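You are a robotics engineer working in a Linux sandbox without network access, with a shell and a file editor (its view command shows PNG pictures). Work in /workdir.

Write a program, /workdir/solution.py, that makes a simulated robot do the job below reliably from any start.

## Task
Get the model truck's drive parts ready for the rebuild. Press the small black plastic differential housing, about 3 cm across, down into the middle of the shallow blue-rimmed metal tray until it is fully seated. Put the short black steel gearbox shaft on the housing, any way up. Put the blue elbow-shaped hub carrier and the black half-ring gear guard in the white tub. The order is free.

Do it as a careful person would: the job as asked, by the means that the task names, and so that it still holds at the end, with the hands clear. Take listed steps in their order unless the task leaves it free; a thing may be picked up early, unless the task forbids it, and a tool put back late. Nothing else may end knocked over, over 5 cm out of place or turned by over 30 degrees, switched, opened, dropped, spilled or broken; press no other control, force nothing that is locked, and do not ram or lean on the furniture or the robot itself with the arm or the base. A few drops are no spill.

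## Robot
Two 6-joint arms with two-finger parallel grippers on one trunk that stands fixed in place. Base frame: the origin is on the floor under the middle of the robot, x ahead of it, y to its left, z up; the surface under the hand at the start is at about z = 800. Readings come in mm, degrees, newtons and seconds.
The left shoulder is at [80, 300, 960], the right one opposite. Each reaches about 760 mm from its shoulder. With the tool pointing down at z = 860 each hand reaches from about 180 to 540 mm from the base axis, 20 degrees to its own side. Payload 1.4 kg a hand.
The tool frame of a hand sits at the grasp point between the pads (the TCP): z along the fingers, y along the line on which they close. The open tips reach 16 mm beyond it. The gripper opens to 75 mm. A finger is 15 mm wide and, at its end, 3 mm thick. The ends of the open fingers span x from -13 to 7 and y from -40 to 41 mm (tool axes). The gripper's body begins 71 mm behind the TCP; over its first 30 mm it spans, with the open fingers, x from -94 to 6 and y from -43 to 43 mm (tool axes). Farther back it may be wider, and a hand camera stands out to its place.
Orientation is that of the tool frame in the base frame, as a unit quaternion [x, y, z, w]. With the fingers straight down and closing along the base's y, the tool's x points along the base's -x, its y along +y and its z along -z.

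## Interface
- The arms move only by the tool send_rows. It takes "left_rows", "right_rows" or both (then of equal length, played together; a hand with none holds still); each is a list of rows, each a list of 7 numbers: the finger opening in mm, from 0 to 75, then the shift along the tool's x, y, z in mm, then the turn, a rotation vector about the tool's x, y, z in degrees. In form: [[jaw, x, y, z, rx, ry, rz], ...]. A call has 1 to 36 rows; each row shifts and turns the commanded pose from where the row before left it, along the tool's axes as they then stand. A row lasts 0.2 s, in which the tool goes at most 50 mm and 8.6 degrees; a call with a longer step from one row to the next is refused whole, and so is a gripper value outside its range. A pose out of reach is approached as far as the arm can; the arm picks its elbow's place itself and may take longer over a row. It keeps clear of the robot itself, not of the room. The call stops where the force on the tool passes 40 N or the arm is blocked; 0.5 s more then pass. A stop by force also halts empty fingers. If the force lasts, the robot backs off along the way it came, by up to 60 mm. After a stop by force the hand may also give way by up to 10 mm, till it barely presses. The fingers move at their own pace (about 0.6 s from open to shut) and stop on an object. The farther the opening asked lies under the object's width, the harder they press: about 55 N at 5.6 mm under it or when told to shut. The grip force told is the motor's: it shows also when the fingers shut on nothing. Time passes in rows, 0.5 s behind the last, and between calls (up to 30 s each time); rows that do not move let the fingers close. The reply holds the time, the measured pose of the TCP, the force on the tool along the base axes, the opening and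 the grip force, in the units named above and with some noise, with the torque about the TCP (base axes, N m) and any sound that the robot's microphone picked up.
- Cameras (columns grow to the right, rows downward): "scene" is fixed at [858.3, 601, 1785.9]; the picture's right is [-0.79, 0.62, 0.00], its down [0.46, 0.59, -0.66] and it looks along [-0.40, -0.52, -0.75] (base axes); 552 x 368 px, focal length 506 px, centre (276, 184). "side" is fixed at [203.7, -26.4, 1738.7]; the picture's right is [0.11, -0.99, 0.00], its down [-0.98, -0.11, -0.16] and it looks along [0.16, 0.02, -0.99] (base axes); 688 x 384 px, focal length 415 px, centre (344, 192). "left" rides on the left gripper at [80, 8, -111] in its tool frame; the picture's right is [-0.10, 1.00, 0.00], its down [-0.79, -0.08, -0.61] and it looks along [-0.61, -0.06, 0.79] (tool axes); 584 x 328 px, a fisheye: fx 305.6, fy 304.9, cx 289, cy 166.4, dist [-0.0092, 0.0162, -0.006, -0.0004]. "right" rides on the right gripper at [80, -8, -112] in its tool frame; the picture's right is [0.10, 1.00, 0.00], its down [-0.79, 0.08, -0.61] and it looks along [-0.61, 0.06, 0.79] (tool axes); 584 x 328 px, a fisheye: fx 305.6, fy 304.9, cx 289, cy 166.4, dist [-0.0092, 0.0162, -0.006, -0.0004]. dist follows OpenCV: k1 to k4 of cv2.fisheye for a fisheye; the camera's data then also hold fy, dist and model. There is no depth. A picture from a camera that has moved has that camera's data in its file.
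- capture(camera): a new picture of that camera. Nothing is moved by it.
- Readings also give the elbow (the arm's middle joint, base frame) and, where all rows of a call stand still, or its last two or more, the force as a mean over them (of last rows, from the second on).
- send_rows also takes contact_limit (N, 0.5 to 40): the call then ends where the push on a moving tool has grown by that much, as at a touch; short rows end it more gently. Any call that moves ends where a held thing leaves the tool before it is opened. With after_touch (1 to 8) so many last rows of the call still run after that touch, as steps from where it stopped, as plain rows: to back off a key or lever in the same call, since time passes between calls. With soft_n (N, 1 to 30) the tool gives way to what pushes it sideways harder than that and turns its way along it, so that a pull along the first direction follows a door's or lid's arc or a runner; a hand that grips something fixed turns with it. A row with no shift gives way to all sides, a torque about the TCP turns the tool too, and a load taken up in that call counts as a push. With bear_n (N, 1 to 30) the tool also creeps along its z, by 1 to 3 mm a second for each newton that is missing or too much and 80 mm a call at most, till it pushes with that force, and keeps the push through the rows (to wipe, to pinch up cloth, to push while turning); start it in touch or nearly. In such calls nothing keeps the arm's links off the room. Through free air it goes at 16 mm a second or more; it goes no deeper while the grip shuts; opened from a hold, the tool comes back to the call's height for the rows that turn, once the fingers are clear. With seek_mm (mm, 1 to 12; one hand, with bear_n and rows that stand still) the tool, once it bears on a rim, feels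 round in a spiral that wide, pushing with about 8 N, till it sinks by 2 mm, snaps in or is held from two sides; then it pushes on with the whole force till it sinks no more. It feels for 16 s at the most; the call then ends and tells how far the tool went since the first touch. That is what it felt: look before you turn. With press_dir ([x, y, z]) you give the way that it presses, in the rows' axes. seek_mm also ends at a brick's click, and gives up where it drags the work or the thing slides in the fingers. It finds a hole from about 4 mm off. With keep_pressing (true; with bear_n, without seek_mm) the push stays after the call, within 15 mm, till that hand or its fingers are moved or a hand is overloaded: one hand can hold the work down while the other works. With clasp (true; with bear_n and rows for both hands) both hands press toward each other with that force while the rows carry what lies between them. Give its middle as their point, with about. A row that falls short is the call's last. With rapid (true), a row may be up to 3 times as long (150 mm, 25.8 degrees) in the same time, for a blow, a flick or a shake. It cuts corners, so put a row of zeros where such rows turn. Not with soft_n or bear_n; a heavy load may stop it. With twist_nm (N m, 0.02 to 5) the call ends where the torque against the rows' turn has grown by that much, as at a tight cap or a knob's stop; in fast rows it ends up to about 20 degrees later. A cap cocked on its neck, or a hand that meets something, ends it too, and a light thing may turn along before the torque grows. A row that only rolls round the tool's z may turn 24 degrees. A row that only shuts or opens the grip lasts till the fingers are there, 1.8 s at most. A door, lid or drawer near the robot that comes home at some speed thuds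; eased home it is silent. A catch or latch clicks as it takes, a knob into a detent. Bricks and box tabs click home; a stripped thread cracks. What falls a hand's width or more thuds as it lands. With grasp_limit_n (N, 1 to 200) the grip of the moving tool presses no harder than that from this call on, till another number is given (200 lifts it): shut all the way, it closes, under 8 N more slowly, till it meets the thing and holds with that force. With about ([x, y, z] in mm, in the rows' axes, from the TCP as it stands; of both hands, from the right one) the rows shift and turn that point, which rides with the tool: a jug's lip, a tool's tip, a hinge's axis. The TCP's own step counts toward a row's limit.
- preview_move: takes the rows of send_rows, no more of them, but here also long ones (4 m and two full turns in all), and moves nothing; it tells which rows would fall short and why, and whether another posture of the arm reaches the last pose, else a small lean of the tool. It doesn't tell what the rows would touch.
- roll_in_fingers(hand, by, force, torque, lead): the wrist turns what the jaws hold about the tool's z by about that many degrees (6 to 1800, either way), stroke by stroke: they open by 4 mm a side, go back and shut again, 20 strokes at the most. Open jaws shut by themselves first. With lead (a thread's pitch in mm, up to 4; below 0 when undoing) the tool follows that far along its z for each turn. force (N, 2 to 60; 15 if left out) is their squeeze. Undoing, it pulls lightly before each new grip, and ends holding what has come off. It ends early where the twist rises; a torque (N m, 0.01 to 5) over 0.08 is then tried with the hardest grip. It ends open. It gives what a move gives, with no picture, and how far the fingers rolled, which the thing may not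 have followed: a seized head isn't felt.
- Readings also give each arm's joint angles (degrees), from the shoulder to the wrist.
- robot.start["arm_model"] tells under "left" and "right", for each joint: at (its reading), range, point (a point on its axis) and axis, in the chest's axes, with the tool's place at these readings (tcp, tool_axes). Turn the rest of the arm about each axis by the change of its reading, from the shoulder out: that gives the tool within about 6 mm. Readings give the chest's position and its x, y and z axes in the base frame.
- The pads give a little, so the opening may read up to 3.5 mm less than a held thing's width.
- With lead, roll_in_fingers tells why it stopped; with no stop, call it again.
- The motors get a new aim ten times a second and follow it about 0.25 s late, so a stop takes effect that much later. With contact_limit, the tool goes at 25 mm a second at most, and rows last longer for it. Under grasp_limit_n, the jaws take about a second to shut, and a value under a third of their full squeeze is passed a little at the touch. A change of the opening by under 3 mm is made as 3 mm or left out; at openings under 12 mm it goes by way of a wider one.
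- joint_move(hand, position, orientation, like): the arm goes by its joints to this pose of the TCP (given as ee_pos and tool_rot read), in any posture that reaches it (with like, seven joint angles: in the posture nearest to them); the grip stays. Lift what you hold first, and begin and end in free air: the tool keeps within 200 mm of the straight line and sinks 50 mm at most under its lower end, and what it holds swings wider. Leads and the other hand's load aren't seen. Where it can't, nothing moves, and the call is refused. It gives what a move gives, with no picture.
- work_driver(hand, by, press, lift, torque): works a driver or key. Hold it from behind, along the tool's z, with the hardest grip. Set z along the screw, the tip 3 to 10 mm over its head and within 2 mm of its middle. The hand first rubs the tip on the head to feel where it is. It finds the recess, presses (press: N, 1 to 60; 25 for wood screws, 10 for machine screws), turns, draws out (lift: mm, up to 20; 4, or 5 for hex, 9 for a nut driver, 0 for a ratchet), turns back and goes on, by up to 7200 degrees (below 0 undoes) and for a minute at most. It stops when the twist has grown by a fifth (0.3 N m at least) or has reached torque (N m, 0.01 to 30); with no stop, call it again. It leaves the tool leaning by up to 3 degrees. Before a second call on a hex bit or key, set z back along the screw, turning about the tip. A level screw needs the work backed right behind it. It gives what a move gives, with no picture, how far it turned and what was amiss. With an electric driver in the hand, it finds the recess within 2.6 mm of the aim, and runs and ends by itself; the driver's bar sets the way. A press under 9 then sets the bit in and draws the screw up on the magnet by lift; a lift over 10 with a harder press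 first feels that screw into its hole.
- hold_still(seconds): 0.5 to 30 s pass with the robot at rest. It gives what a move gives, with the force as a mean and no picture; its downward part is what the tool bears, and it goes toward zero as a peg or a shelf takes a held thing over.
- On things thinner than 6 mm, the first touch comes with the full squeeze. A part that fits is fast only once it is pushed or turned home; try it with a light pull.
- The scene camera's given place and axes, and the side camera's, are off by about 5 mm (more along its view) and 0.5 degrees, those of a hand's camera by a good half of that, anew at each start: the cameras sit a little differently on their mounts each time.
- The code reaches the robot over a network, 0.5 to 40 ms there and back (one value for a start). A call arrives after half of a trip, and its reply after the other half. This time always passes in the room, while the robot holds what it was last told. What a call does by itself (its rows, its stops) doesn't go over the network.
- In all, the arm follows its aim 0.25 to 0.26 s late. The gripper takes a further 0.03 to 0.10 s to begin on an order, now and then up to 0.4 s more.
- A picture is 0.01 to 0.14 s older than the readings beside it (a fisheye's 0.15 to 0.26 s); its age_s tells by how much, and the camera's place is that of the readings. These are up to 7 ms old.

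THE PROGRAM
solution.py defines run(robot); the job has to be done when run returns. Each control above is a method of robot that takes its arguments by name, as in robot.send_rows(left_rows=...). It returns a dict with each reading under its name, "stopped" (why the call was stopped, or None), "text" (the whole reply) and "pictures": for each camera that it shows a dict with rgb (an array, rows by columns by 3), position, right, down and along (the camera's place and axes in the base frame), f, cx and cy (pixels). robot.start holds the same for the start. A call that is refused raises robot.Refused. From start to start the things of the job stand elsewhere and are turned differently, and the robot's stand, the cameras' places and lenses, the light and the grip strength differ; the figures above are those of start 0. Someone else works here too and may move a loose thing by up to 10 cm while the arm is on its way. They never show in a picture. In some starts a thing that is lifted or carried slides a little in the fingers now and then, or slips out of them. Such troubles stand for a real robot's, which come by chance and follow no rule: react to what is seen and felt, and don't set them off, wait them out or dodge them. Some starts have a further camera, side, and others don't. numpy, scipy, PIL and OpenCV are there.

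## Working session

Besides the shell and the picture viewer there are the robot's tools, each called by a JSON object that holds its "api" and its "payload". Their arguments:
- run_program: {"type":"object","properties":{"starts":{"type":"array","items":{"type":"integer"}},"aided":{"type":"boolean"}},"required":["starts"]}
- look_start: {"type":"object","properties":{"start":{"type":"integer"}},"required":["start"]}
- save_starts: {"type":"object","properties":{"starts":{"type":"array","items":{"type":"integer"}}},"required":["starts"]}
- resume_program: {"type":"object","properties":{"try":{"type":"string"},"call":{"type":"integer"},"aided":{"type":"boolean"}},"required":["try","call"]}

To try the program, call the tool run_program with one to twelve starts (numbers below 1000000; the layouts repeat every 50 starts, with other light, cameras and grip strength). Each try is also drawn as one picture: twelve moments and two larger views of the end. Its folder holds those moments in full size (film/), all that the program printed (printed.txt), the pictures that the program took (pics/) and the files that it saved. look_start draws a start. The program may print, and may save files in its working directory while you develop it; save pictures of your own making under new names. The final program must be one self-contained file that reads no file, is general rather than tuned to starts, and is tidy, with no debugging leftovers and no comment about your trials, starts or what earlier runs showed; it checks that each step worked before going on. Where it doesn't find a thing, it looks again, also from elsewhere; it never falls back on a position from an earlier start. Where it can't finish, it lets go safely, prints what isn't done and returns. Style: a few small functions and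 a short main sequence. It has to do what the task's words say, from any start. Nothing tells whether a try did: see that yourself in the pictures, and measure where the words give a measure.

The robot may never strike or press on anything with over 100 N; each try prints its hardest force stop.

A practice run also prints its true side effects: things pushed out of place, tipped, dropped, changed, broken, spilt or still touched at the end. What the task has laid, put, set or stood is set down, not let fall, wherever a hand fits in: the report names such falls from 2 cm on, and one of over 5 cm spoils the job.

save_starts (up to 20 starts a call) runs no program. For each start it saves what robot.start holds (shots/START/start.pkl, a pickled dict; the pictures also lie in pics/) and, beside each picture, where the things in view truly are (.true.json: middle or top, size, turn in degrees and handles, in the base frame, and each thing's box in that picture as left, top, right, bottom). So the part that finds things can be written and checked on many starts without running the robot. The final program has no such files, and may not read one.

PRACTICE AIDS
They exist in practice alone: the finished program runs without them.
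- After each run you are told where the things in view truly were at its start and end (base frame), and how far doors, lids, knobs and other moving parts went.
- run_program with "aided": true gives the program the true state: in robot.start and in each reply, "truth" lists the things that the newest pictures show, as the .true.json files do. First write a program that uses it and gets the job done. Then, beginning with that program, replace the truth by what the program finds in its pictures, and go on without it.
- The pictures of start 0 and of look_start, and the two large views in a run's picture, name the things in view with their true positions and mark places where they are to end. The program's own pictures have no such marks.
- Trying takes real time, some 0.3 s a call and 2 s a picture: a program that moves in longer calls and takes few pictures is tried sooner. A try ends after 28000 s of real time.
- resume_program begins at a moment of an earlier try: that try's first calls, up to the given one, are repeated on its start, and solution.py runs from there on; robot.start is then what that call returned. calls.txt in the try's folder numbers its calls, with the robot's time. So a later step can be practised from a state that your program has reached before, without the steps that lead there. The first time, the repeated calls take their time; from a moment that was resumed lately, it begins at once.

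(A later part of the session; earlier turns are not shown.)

View /workdir/v/a.png

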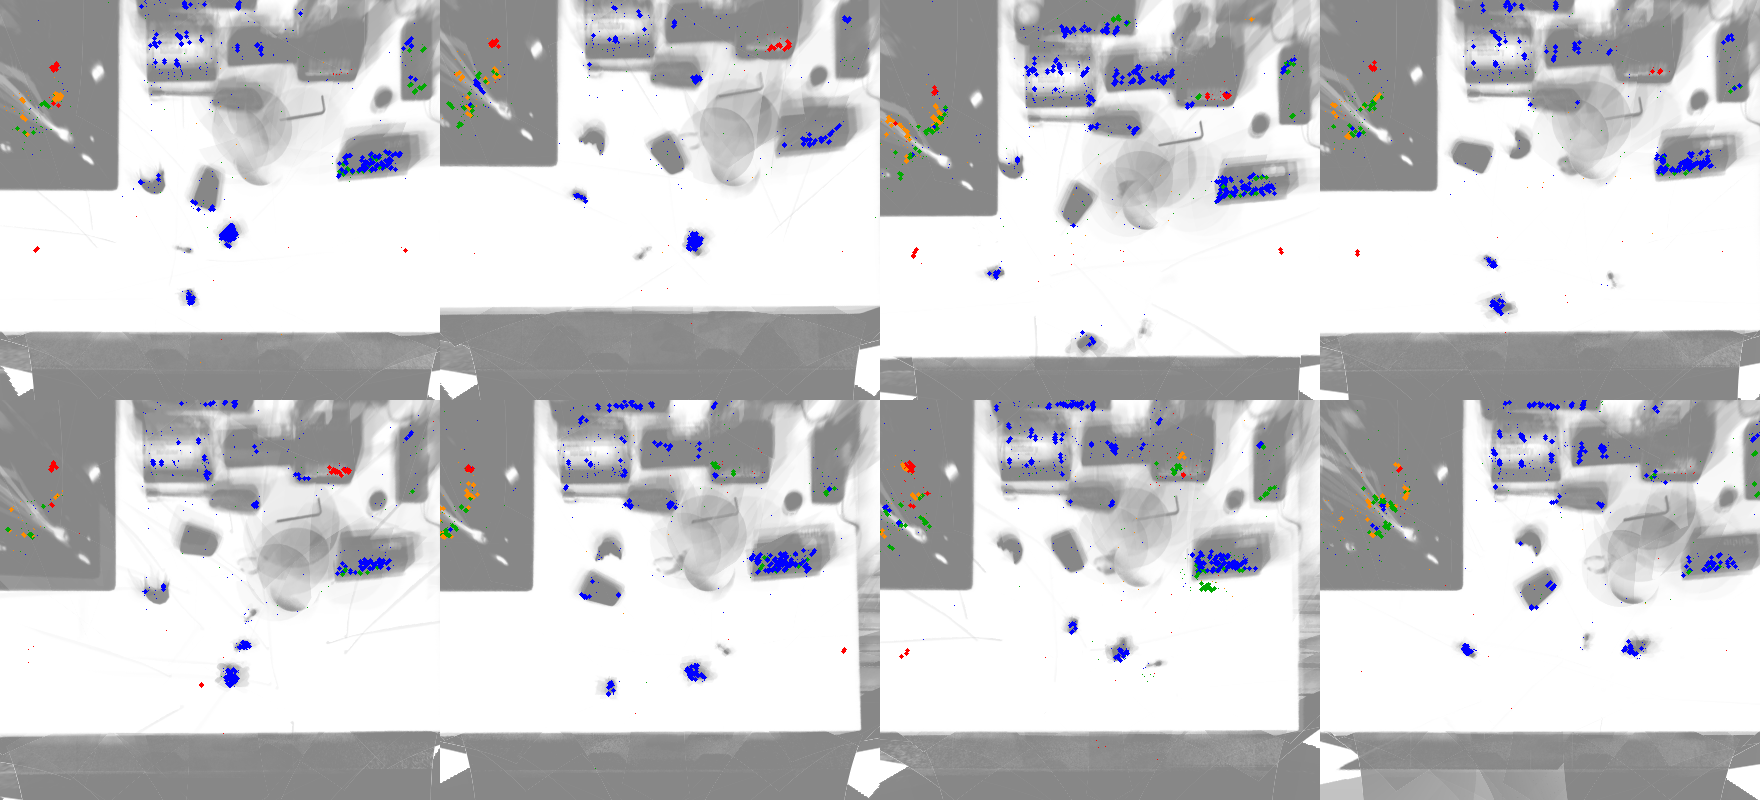

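```bash
cd /workdir; ls; wc -l src/*.py dev/*.py; cat src/a_base.py
```

```text
dev
lib_dev.py
pics
runs
shots
solution.py
src
start0
v
   120 src/a_base.py
   167 src/b_arm.py
   244 src/c_see.py
    13 dev/back.py
     2 dev/build.py
    67 dev/cal1.py
    19 dev/cal2.py
    44 dev/calfit.py
    21 dev/cam.py
    38 dev/carve.py
   531 dev/core.py
    18 dev/crops.py
    22 dev/data.py
    37 dev/ex.py
    30 dev/handfit.py
    45 dev/handfit2.py
    17 dev/joints.py
    86 dev/kin.py
    49 dev/learn.py
     8 dev/lib_dev.py
    11 dev/mont.py
   130 dev/motion.py
    11 dev/ortho1.py
    14 dev/ortho2.py
     9 dev/resid.py
    25 dev/ring.py
    34 dev/sag.py
   117 dev/see.py
    43 dev/sfm1.py
    54 dev/sfm2.py
    44 dev/sfm3.py
    34 dev/sfm4.py
    17 dev/survey_exp.py
    17 dev/t_cloud.py
    15 dev/t_dbg.py
    17 dev/t_false.py
    41 dev/t_find.py
     5 dev/t_find2.py
    13 dev/t_tub.py
    23 dev/tubv.py
    25 dev/vox.py
  2277 total
"""Seats the differential housing in the tray, lays the shaft on it and puts the hub carrier and gear guard in the tub.

Each arm first calibrates itself from the pictures of its hand camera. Things are found by fitting their outlines.
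Lengths are in mm and angles in degrees. A thing's pose is (x, y, z of its foot, yaw); a hand's is (position, axes).
"""
from collections import namedtuple

import cv2
import numpy as np
from scipy.optimize import least_squares
from scipy.spatial.transform import Rotation

TABLE = 800.0
X, Y, Z = range(3)
UP = np.array([0.0, 0.0, 1.0])


class Setback(Exception):
    """A step did not go as planned and has to be planned anew."""


# ---------------------------------------------------------------- shapes

def turn(axis, degrees):
    a, i, j = np.radians(degrees), (axis + 1) % 3, (axis + 2) % 3
    R = np.zeros(np.shape(a) + (3, 3))
    R[..., axis, axis] = 1
    R[..., i, i] = R[..., j, j] = np.cos(a)
    R[..., j, i], R[..., i, j] = np.sin(a), -np.sin(a)
    return R


def apply(R, v):
    return (R @ np.asarray(v, float)[..., None])[..., 0]


def wrap(degrees):
    return (degrees + 180) % 360 - 180


def ramp(value, zero, one):
    return np.clip((value - zero) / (one - zero), 0, 1)


def grid(*axes):
    return np.stack(np.meshgrid(*axes, indexing='ij'), -1).reshape(-1, len(axes)).astype(float)


def arc(radius, x=0.0, y=0.0, angles=range(0, 360, 45)):
    return np.c_[x + radius * np.cos(np.radians(angles)), y + radius * np.sin(np.radians(angles))]


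def prism(outline, low, high, taper=1.0):
    """Corners of an upright convex piece; taper scales its foot."""
    xy = np.reshape(outline, (-1, 2)).astype(float)
    return np.r_[np.c_[xy * taper, np.full(len(xy), low)], np.c_[xy, np.full(len(xy), high)]]


def rod(start, end, radius, y, z):
    return prism(arc(radius, y, z), start, end)[:, [2, 0, 1]]


def wall(line, high, thick, taper=1.0):
    return [prism(np.r_[arc(thick / 2, *a), arc(thick / 2, *b)][::2], 0, high, taper) for a, b in zip(line, line[1:])]


def placed(pieces, pose):
    R = turn(Z, pose[3])
    return [piece @ R.T + pose[:3] for piece in pieces]


def compose(pose, local):
    """The poses that are given relative to another pose."""
    local = np.asarray(local, float)
    return np.concatenate([pose[..., :3] + apply(turn(Z, pose[..., 3]), local[..., :3]), pose[..., 3:] + local[..., 3:]], -1)


def relative(pose, origin):
    return np.r_[turn(Z, -origin[3]) @ (pose[:3] - origin[:3]), wrap(pose[3] - origin[3])]


TRAY_RIM = np.reshape([-33, -27.5, 31, -14, 33.5, -10, 35, 18.5, 31.5, 21.5, -33, 22.5, -36.5, 19, -36, -24], (-1, 2))
TUB_RIM = arc(57, angles=range(0, 360, 15))
TRAY_FLOOR, TUB_FLOOR, TUB_FLOOR_RADIUS = 2.0, 7.0, 47.0
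OUTLINES = {
    'tub': [prism(TUB_RIM, 66, 67)],
    'tray': [prism(TRAY_RIM, 0, 13, 0.9)],
    'carrier': [prism([-21, 8, 5.5, 10, 5.5, 17.5, -19, 17], 0, 17), rod(-3.5, 18, 8, -9, 7.5),
                prism([-17.5, 11, -17.5, -4, -7, -13.5, 7, -9, 3.5, 11], 0, 15), prism(arc(2.5, -7.5, -15.5), 10, 16)],
    'guard': wall(arc(20, 4, -4.5, np.linspace(-16, 213, 8)), 19, 2.2) + [
        prism([-25, -21, -21, 9.5, -11, 19, 1, 20, 4, -0.5], 0, 6), prism([3, 19.5, 16, 11, 22, -10, 0, 0], 0, 9.5)],
    'housing': [prism([-10.4, -5.4, 14.5, -5.6, 10.8, 7.7, -10.4, 3.8], 0, 12), prism(arc(1.7, -10.3, -8.3), 5, 12),
                prism([-15.9, -2.9, -7.7, -4.8, -3, 8, -14.7, 5.8], 0, 5), prism(arc(1.7, 2.5, 7.6), 0, 11.5)],
    'shaft': [rod(-13.2, -3.4, 5, 0, 5), rod(-15.3, 15.8, 2, 0, 5), rod(9.3, 12.1, 3.8, 0, 6)],
}
SOLIDS = dict(OUTLINES, tub=wall(np.r_[TUB_RIM, TUB_RIM[:1]], 67, 3, 0.86),
              tray=wall(np.r_[TRAY_RIM, TRAY_RIM[:1]] * 0.96, 13, 3, 0.9))
SCREENS = dict(SOLIDS, tub=[prism(TUB_RIM, 0, 67, 0.86)])
RADIUS = {name: max(np.hypot(*piece[:, :2].T).max() for piece in pieces) for name, pieces in OUTLINES.items()}

# A finger's sections along the tool's z: how far back it reaches along x, and how thick it is.
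FINGER = np.array([(-68, -82, 34), (-50, -72, 25), (-32, -41, 16), (-12, -24, 8), (4, -12, 4), (16, -1, 2)])
BOXES = np.array([[(-94, -45, -260), (1, 45, -61)], [(0, -16, -129), (74, 16, -113)], [(74, -24, -135), (106, 24, -102)]])
TIP = np.array([2.5, 0.0, 13.0])


def hand_pieces(opening):
    """Both fingers and the gripper's body, in tool axes."""
    h = opening / 2
    return [np.array([(x, side * y, z) for z, back, thick in pair for x in (back, 6) for y in (h, h + thick)])
            for pair in zip(FINGER, FINGER[1:]) for side in (1, -1)] + [grid(*BOXES[0].T)]


def edge_points(pieces):
    """Points a few millimetres apart along the edges of the pieces."""
    points = [np.linspace(piece, np.roll(piece, 1, 0), 12).reshape(-1, 3) for piece in pieces]
    points = np.vstack(points)
    return points[np.unique((points / 5).round(), axis=0, return_index=True)[1]]
```

```bash
cd /workdir; cat src/b_arm.py; cat src/c_see.py
```

```text
# ---------------------------------------------------------------- arms

SIDE = {'left': 1, 'right': -1}
LINKS, WRIST_TO_TCP = np.array([264.0, 252.3, 73.8]), np.array([44.0, 0.0, 166.5])
LOW, HIGH = np.array([-100, -20, 14, -68, -78, -112]), np.array([100, 150, 152, 98, 78, 112])
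FRICTION = np.array([0.2, 0.6, 0.45, 0.4, 0.25, 0.3])
STIFFNESS = np.array([80, 80, 80, 10, 10, 10]) * 1000.0
HAND_WEIGHT_AT = np.array([-40.0, 0.0, -117.0])
FLEX, PLAY = np.array([0, 12, 3, 23, 0, 0]) * 1e-4, np.array([0.13, 0, 0, 0.12, 0.24, 0.14])


def shoulder(hand):
    return np.array([60.0, 300.0 * SIDE[hand], 960.0])


def forward(hand, q):
    """The tool's pose at these angles of the joints: swing, lift, bend, pitch, wave, roll."""
    swing, lift, bend, pitch, wave, roll = np.moveaxis(q, -1, 0)
    slopes = np.radians(np.stack([lift, lift - bend, lift - bend - pitch], -1))
    wrist = np.stack([20 + np.cos(slopes) @ LINKS, 0 * swing, np.sin(slopes) @ LINKS], -1)
    R = turn(Z, swing) @ turn(Y, bend + pitch - lift) @ turn(Z, wave) @ turn(Y, 90) @ turn(Z, roll)
    return shoulder(hand) + apply(turn(Z, swing), wrist) + R @ WRIST_TO_TCP, R


def inverse(hand, p, R):
    """The joint angles for a pose; out of reach, the arm is straight."""
    w = p - R @ WRIST_TO_TCP - shoulder(hand)
    swing = np.arctan2(w[..., 1], w[..., 0])
    L = turn(Z, -np.degrees(swing)) @ R
    dip, (a, b, c) = np.arctan2(L[..., 2, 2], L[..., 0, 2]), LINKS
    r, z = np.hypot(w[..., 0], w[..., 1]) - 20 - c * np.cos(dip), w[..., 2] - c * np.sin(dip)
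    bend = np.arccos(np.clip((r * r + z * z - a * a - b * b) / (2 * a * b), -1, 1))
    lift = np.arctan2(z, r) + np.arctan2(b * np.sin(bend), a + b * np.cos(bend))
    unrolled = L[..., 0, :] * np.sin(dip)[..., None] - L[..., 2, :] * np.cos(dip)[..., None]
    roll = np.arctan2(-unrolled[..., 1], unrolled[..., 0])
    return np.degrees(np.stack([swing, lift, bend, lift - bend - dip, np.arcsin(L[..., 1, 2]), roll], -1))


def levers(hand, q, point):
    """How far a point of the tool rises for a radian of each joint."""
    p, R = forward(hand, q[..., None, :] + np.eye(7, 6, -1) * 0.01)
    height = (p + R @ point)[..., 2]
    return (height[..., 1:] - height[..., :1]) / np.radians(0.01)


def sag(hand, q):
    """What the hand's weight adds to the joints' readings by flex and play."""
    lever = levers(hand, q, HAND_WEIGHT_AT)
    return -lever * FLEX - np.tanh(lever / 8) * PLAY


def pointing(point, heading, tilt):
    """The tool's pose with the fingertips at a point, leaning by tilt towards the heading."""
    R = turn(Z, heading) @ turn(Y, 180 - tilt)
    return point - R @ TIP, R


class Arm:
    """One arm: its calibrated kinematics, and moves that allow for the friction of its soft joints."""

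    def __init__(self, robot, hand):
        self.robot, self.hand = robot, hand
        self.jaw, self.load, self.q, self.slack = 75.0, None, None, np.zeros(6)
        self.read(robot.start)
        self.reset_aim()
        (p, R), picture = forward(hand, self.q), robot.start['pictures'][hand]
        self.home = self.q
        self.mount = R.T @ (picture['position'] - p), R.T @ np.transpose([picture[key] for key in ('right', 'down', 'along')])
        self.correct(np.zeros(15))

    def correct(self, errors):
        """Takes on the errors of the joints' zeros, of the hand's place at home, and of the camera's turn and place."""
        self.offset = errors[:6]
        self.shift = errors[6:9] + forward(self.hand, self.home)[0] - self.bent(self.home)[0]
        self.lens = self.mount[0] + errors[12:]
        self.lens_axes = Rotation.from_rotvec(errors[9:12], degrees=True).as_matrix() @ self.mount[1]

    def read(self, reply):
        q = inverse(self.hand, np.array(reply[self.hand + '_ee_pos']),
                    Rotation.from_quat(reply[self.hand + '_tool_rot']).as_matrix())
        if self.q is not None:
            self.slack[0] = np.clip(self.slack[0] + self.q[0] - q[0], -PLAY[0], PLAY[0])
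        self.q, self.opening = q, reply[self.hand + '_opening']

    def reset_aim(self):
        self.aim, self.lag = self.q.copy(), np.array([-FRICTION, FRICTION])

    def bent(self, q):
        return forward(self.hand, q + self.offset + sag(self.hand, q + self.offset))

    def pose(self, q=None):
        p, R = self.bent((self.q if q is None else q) + self.slack)
        return p + self.shift, R

    def camera(self, q):
        p, R = self.bent(q)
        return p + self.shift + R @ self.lens, R @ self.lens_axes

    def joints(self, p, R):
        q = inverse(self.hand, p - self.shift, R)
        return q - sag(self.hand, q) - self.offset - self.slack

    def margin(self, p, R):
        """Degrees left to the nearest joint limit."""
        q = inverse(self.hand, p - self.shift, R) - self.offset
        return np.minimum(q - LOW, HIGH - q).min(-1)

    def raised(self, p, height):
        """A point above another, drawn in towards the shoulder so that it stays within reach."""
        inward = (shoulder(self.hand) - p) * [1, 1, 0]
        height = np.asarray(height, float)[..., None]
        return p + height * UP + height ** 2 / 400 * inward / np.linalg.norm(inward, axis=-1, keepdims=True)

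    def send(self, aims, still=0, **options):
        p, R = forward(self.hand, np.vstack([self.aim, aims]))
        back = R[:-1].transpose(0, 2, 1)
        rows = np.c_[np.full(len(back), self.jaw), apply(back, np.diff(p, axis=0)),
                     Rotation.from_matrix(back @ R[1:]).as_rotvec(degrees=True)].tolist()
        rows += [[self.jaw, 0, 0, 0, 0, 0, 0]] * still
        self.aim = np.array(aims[-1])
        for i in range(0, len(rows), 36):
            reply = self.robot.send_rows(**{self.hand + '_rows': rows[i:i + 36]}, **options)
            self.read(reply)
            if reply['stopped'] or 'out of reach' in reply['text']:
                self.reset_aim()
                raise Setback(f"the {self.hand} arm stopped: {reply['stopped'] or 'out of reach'}")

    def between(self, start, end, step):
        """Joint angles from start to end, in steps that a row allows."""
        p, R = forward(self.hand, np.linspace(start, end, 11))
        angle = np.degrees(Rotation.from_matrix(R[:-1].transpose(0, 2, 1) @ R[1:]).magnitude().max())
        count = np.ceil(10 * max(np.linalg.norm(np.diff(p, axis=0), axis=1).max() / step, angle / 6, 0.01))
        return np.linspace(start, end, int(count) + 1)[1:]

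    def follow(self, targets, step=35, still=0):
        """Passes through joint targets, aiming ahead of each joint by the lag that it last showed."""
        targets = np.clip(targets, LOW - 3, HIGH + 3)
        path = np.vstack([self.between(a, b, step) for a, b in zip([self.q, *targets], targets)])
        lag, last, way, aims = self.aim - self.q, self.q, np.zeros(6, int), []
        for q in path:
            going = np.abs(q - last) > 0.06
            way = np.where(going, np.sign(q - last), way).astype(int)
            lag = np.where(going, self.lag[(way > 0) * 1, range(6)], lag)
            last = np.where(going, q, last)
            aims.append(last + lag)
        self.send(aims, still)
        for j in np.flatnonzero(way):
            self.lag[int(way[j] > 0), j] = np.clip(self.aim[j] - self.q[j], -2.5, 2.5)

    def straight(self, p, R, step=8, still=0):
        count = int(np.linalg.norm(p - self.pose()[0]) / 20) + 1
        self.follow(self.joints(np.linspace(self.pose()[0], p, count + 1)[1:], R), step, still)

    def settle(self, p, R, tolerance):
        for _ in range(8):
            if np.linalg.norm(self.pose()[0] - p) < tolerance:
                break
            self.send([self.aim + np.clip(0.7 * (self.joints(p, R) - self.q), -1, 1)])

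    def grip(self, jaw, **options):
        self.jaw = float(jaw)
        self.send([self.aim], still=2, **options)

    def look(self):
        return View(self, self.robot.capture(camera=self.hand)['pictures'][self.hand])


# ---------------------------------------------------------------- pictures

def blur(image, sigma):
    return cv2.GaussianBlur(image, (0, 0), sigma)


class View:
    """A hand camera's picture, with the camera's place and maps of what is not bare wood."""

    def __init__(self, arm, picture):
        self.picture, self.hand, self.q = picture, arm.hand, arm.q + arm.slack
        (self.at, self.axes), (p, R) = arm.camera(self.q), arm.pose()
        self.free = 1 - self.paint([piece @ R.T + p for piece in hand_pieces(arm.opening)], 3)
        self.maps = self.colour_maps()

    def lens_curve(self, angle):
        return np.polyval([*self.picture['dist'][::-1], 1], np.minimum(angle ** 2, 1.5))

    def pixels(self, points):
        c, v = self.picture, (points - self.at) @ self.axes
        r = np.hypot(v[..., 0], v[..., 1]) + 1e-9
        angle = np.arctan2(r, v[..., 2])
        uv = v[..., :2] * (angle * self.lens_curve(angle) / r)[..., None]
        return (uv * [c['f'], c['fy']] + [c['cx'], c['cy']]).astype(np.float32)

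    def rays(self, pixels):
        """Directions in the camera's own axes."""
        c = self.picture
        uv = (pixels - [c['cx'], c['cy']]) / [c['f'], c['fy']]
        r = np.hypot(*uv.T) + 1e-9
        angle = r / self.lens_curve(r / self.lens_curve(r))
        return np.c_[uv * (np.sin(angle) / r)[:, None], np.cos(angle)]

    def paint(self, pieces, border=0):
        mask = np.zeros(self.picture['rgb'].shape[:2], np.float32)
        for piece in pieces:
            if ((piece - self.at) @ self.axes[:, 2]).max() > 0:
                outline = self.pixels((piece[:, None] + piece).reshape(-1, 3) / 2)
                cv2.fillConvexPoly(mask, cv2.convexHull(outline.round().astype(np.int32)), 1)
        return cv2.dilate(mask, np.ones((2 * border + 1,) * 2))

    def colour_maps(self):
        rgb = self.picture['rgb'].astype(np.float32) + 1
        red, blue, soft = rgb[..., 0], rgb[..., 2], blur(rgb, 1.5)
        warmth = soft[..., 0] / soft[..., 2]
        grey = np.median(warmth[self.free == 0])
        wood = np.median(soft[(warmth > 1.2 * grey) & (warmth < 1.8 * grey)], axis=0)
        bare = (np.abs(warmth * wood[2] / wood[0] - 1) < 0.18) & (soft[..., 0] > 0.45 * wood[0])
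        bare = cv2.erode(bare.astype(np.float32), np.ones((5, 5)))[..., None]
        ground = (blur(rgb * bare, 6) + 0.01 * wood) / (blur(bare, 6)[..., None] + 0.01)
        tint = 3 * red - 2 * blue * ground[..., 0] / ground[..., 2]
        unlike_wood = ramp(tint / blur(red, 0.8), 0.7, 0.15)
        blueness = ramp((blue * grey - 1.3 * red) / wood[0], 0.05, 0.25)
        return {'cover': np.maximum(ramp(red / ground[..., 0], 0.78, 0.3), unlike_wood), 'blue': blueness, 'light': rgb.max(2),
                'white': unlike_wood * (1 - blueness) * ramp(blue / wood[2], 0.9, 1.3),
                'black': unlike_wood * (1 - blueness) * ramp(red / ground[..., 0], 0.65, 0.45)}

    def evidence(self, name, things):
        """Where the picture could show this thing, how far the other things let each pixel count, and where it has the thing's colour."""
        others = {other: pose for other, pose in things.items() if other != name}
        seen = self.maps['white' if name == 'tub' else 'cover'].copy()
        hidden = [piece for other, pose in others.items() for piece in placed(SCREENS[other], pose)]
        free = self.free * (1 - self.paint(hidden, 2))
        if 'tray' in others:
            floor = self.paint(placed(OUTLINES['tray'], things['tray'])) * free > 0
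            if floor.sum() > 50:
                light = self.maps['light'][floor]
                seen[floor] = ramp(light / np.percentile(light, 75), 0.75, 0.45)
        return np.dstack([seen, free, self.maps[COLOURS[name][0]]])

    def sample(self, image, points):
        return cv2.remap(image, self.pixels(points), None, cv2.INTER_LINEAR)


class Patch:
    """An undistorted cut-out of a view's evidence around a point."""

    def __init__(self, view, evidence, centre, radius):
        distance = np.linalg.norm(centre - view.at)
        along = (centre - view.at) / distance
        right = np.cross(view.axes[:, 1], along)
        right /= np.linalg.norm(right)
        self.at, self.axes = view.at, np.c_[right, np.cross(along, right), along]
        self.f = min(view.picture['f'], 45 * distance / radius)
        self.half = int(radius * self.f / distance)
        v, u = np.mgrid[-self.half:self.half + 1, -self.half:self.half + 1] / self.f
        self.points = view.at + np.dstack([u, v, np.ones_like(u)]) @ self.axes.T
        self.seen, self.free, self.colour = np.moveaxis(view.sample(evidence, self.points), -1, 0)

    def draw(self, pieces):
        size = 2 * self.half + 1
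        image = np.zeros((4 * size, 4 * size), np.uint8)
        for piece in pieces:
            v = (piece - self.at) @ self.axes
            uv = (v[:, :2] / np.maximum(v[:, 2:], 10) * self.f + self.half) * 4 + 1.5
            cv2.fillConvexPoly(image, cv2.convexHull((uv * 16).astype(np.int32)), 255, shift=4)
        return blur(cv2.resize(image, (size, size), interpolation=cv2.INTER_AREA).astype(np.float32) / 255, 0.9)

    def compare(self, name, pose):
        """How badly the thing's outline and colour match at this pose, and how much of the outline is in sight."""
        drawn = self.draw(placed(OUTLINES[name], pose))
        near = cv2.dilate(drawn, np.ones((self.half // 4 | 1,) * 2))
        error = (drawn - self.seen) ** 2 * self.free
        areas = [((part * self.free).sum() + 1, part) for part in (drawn, near - drawn)]
        outline = sum((error * part).sum() / area for area, part in areas)
        colour = (drawn * self.free * self.colour).sum() / areas[0][0]
        in_sight = min(area / (part.sum() + 3) for area, part in areas)
        return outline + 0.3 * (ramp(colour, COLOURS[name][1], 0) + ramp(in_sight, 0.45, 0.25)), in_sight


def patches(shown, name, pose, count):
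    """Cut-outs from the nearest views that have the thing in sight; shown pairs views with their evidence."""
    centre, chosen = np.vstack(placed(OUTLINES[name], pose)).mean(0), []
    for view, evidence in sorted(shown, key=lambda pair: np.linalg.norm(pair[0].at - centre)):
        patch = Patch(view, evidence, centre, RADIUS[name] * 1.2 + 8)
        if patch.compare(name, pose)[1] > 0.45:
            chosen.append(patch)
        if len(chosen) == count:
            break
    return chosen


def mismatch(cutouts, name, pose):
    return np.mean([patch.compare(name, pose)[0] for patch in cutouts]) + 0.1 / len(cutouts) if cutouts else 1.0


def fit(cutouts, name, start, spread=(10, 10, 2, 30)):
    """The pose near the start at which the thing's outline matches the cut-outs best."""
    def misfit(pose):
        pieces = placed(OUTLINES[name], pose)
        return np.concatenate([((p.draw(pieces) - p.seen) * p.free).ravel() for p in cutouts] + [(pose - start) / spread])
    pose = np.array(start, float)
    for _ in range(12):
        J = np.array([(misfit(pose + d) - misfit(pose - d)) / (2 * d.sum()) for d in np.diag([0.4, 0.4, 0.4, 1.5])])
        step = np.linalg.solve(J @ J.T, -J @ misfit(pose))
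        pose += 1.3 * step
        if np.abs(step).max() < 0.1:
            break
    return pose


def best_turn(cutouts, name, spot):
    """The thing's best mismatch and pose on a spot, whichever way it is turned."""
    middle, score = np.r_[BLOB_MIDDLE.get(name, (0, 0)), 0, 0], lambda pose: mismatch(cutouts, name, pose)
    for tries in (1, 3):
        turned = compose(spot + grid([0], [0], [0], range(0, 360, 360 if name == 'tub' else 20)), -middle)
        pose = min((fit(cutouts, name, guess) for guess in sorted(turned, key=score)[:tries]), key=score)
        spot = compose(pose, middle)
    return score(pose), pose


def mosaic(shown, points):
    """The evidence of all views at these points, nearer views counting more."""
    total, weights = 0, 1e-3
    for view, evidence in shown:
        values = np.moveaxis(view.sample(evidence, points), -1, 0)
        weight = values[1] * (300 / np.linalg.norm(points - view.at, axis=-1)) ** 4
        total, weights = total + weight * values, weights + weight
    return total / weights


def search(views, name, things):
    """Looks for a thing all over the work area. Gives its pose, or None."""
    shown = [(view, view.evidence(name, things)) for view in views]
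    height = np.vstack(OUTLINES[name])[:, 2].mean()
    points = grid(np.arange(140, 790, 3), np.arange(-360, 360, 3), [TABLE + height]).reshape(-1, 240, 3)
    (seen, _, colour), size = mosaic(shown, points), RADIUS[name] / 9
    blobs = (blur(seen, size) - 1.3 * blur(seen, 2.5 * size)) * np.sqrt(blur(colour, 2.5 * size))
    peaks = (blobs == cv2.dilate(blobs, np.ones((9, 9)))) & (blobs > 0.003)
    found = [best_turn(patches(shown, name, np.array([x, y, TABLE, 0]), 4), name, np.array([x, y, TABLE, 0]))
             for x, y, _ in points[peaks][np.argsort(-blobs[peaks])[:5]]]
    score, pose = min(found, key=lambda pair: pair[0], default=(1, None))
    TRACE('search', name, sorted(found, key=lambda pair: pair[0]))
    return fit(patches(shown, name, pose, 6), name, pose) if score < MATCH[name] else None


BLOB_MIDDLE = {'shaft': (-7, 0), 'guard': (-4, 6), 'carrier': (-4, 0)}
COLOURS = {'tub': ('white', 0.5), 'tray': ('blue', 0.1), 'carrier': ('blue', 0.3), 'guard': ('black', 0.22),
           'housing': ('black', 0.15), 'shaft': ('black', 0.06)}
MATCH = {'tub': 0.3, 'tray': 0.25, 'carrier': 0.3, 'guard': 0.35, 'housing': 0.3, 'shaft': 0.3}


# ---------------------------------------------------------------- calibration

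# Likely errors of an arm: its joints' zeros, its place, its camera's turn and place; and those of a single reading.
PRIOR = np.repeat([0.3, 4, 4, 0.3, 2.5], 3)
JITTER = np.array([0.07, 0.03, 0.03, 0.05, 0.1, 0.05])


def feature_pairs(views):
    """Features seen in two views: the numbers of both views, and the rays from both."""
    sift, features, pairs = cv2.SIFT_create(contrastThreshold=0.02), [], []
    for view in views:
        grey = (255 * (cv2.cvtColor(view.picture['rgb'], cv2.COLOR_RGB2GRAY) / 255) ** 0.7).astype(np.uint8)
        keys, marks = sift.detectAndCompute(grey, cv2.erode(view.free.astype(np.uint8), np.ones((15, 15))))
        features.append((view.rays(np.array([key.pt for key in keys]) - 0.25), np.sqrt(marks / marks.sum(1, keepdims=True))))
    for a, (rays_a, marks_a) in enumerate(features):
        for b, (rays_b, marks_b) in enumerate(features[:a]):
            likeness = marks_a @ marks_b.T
            best, (second, first) = likeness.argmax(1), np.partition(likeness, -2, 1)[:, -2:].T
            good = (1 - first < 0.56 * (1 - second)) & (likeness.argmax(0)[best] == np.arange(len(best)))
            pairs.append(np.c_[np.tile([a, b], (good.sum(), 1)), rays_a[good], rays_b[best[good]]])
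    return np.vstack(pairs)


def crossing(pairs, at, axes):
    """The angle by which the two rays of each pair miss each other, and the point where they come closest."""
    a, b = pairs[:, :2].astype(int).T
    u, v, base = apply(axes[a], pairs[:, 2:5]), apply(axes[b], pairs[:, 5:]), at[b] - at[a]
    m, n, normal = np.cross(base, u), np.cross(base, v), np.cross(u, v)
    miss = np.degrees((m * v).sum(1) / np.sqrt((m * m + n * n).sum(1)))
    return miss, at[a] + u * ((n * normal).sum(1) / ((normal * normal).sum(1) + 1e-9))[:, None]


def calibrate(arms, views):
    """Finds the arms' errors that make the views agree. Gives the points in the room that the views share."""
    readings, pairs, shared = np.array([view.q for view in views]), feature_pairs(views), len(arms) * len(PRIOR)
    owned = [np.array([view.hand == arm.hand for view in views]) for arm in arms]

    def cameras(unknowns):
        q = readings + np.resize(unknowns[shared:], readings.shape) * JITTER
        at, axes = np.zeros((len(views), 3)), np.zeros((len(views), 3, 3))
        for arm, own, errors in zip(arms, owned, unknowns[:shared].reshape(len(arms), -1)):
            arm.correct(errors * PRIOR)
            at[own], axes[own] = arm.camera(q[own])
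        return at, axes

    def cost(unknowns, scale):
        miss = crossing(pairs, *cameras(unknowns))[0] / scale
        return np.r_[np.sign(miss) * np.sqrt(2 * np.log1p(miss ** 2 / 2)), unknowns]

    unknowns = np.zeros(shared)
    for scale in (2, 0.7, 0.25):
        unknowns = least_squares(cost, unknowns, args=(scale,), method='lm', ftol=1e-4).x
    pairs = pairs[np.abs(crossing(pairs, *cameras(unknowns))[0]) < 0.5]
    unknowns = least_squares(cost, np.r_[unknowns, np.zeros(readings.size)], args=(0.08,), method='lm', ftol=1e-3).x
    at, axes = cameras(unknowns)
    for i, view in enumerate(views):
        view.at, view.axes = at[i], axes[i]
    miss, points = crossing(pairs, at, axes)
    TRACE('calibrate', (unknowns[:shared].reshape(2, -1) * PRIOR).round(2), (np.abs(miss) < 0.15).sum())
    return points[np.abs(miss) < 0.15]
```

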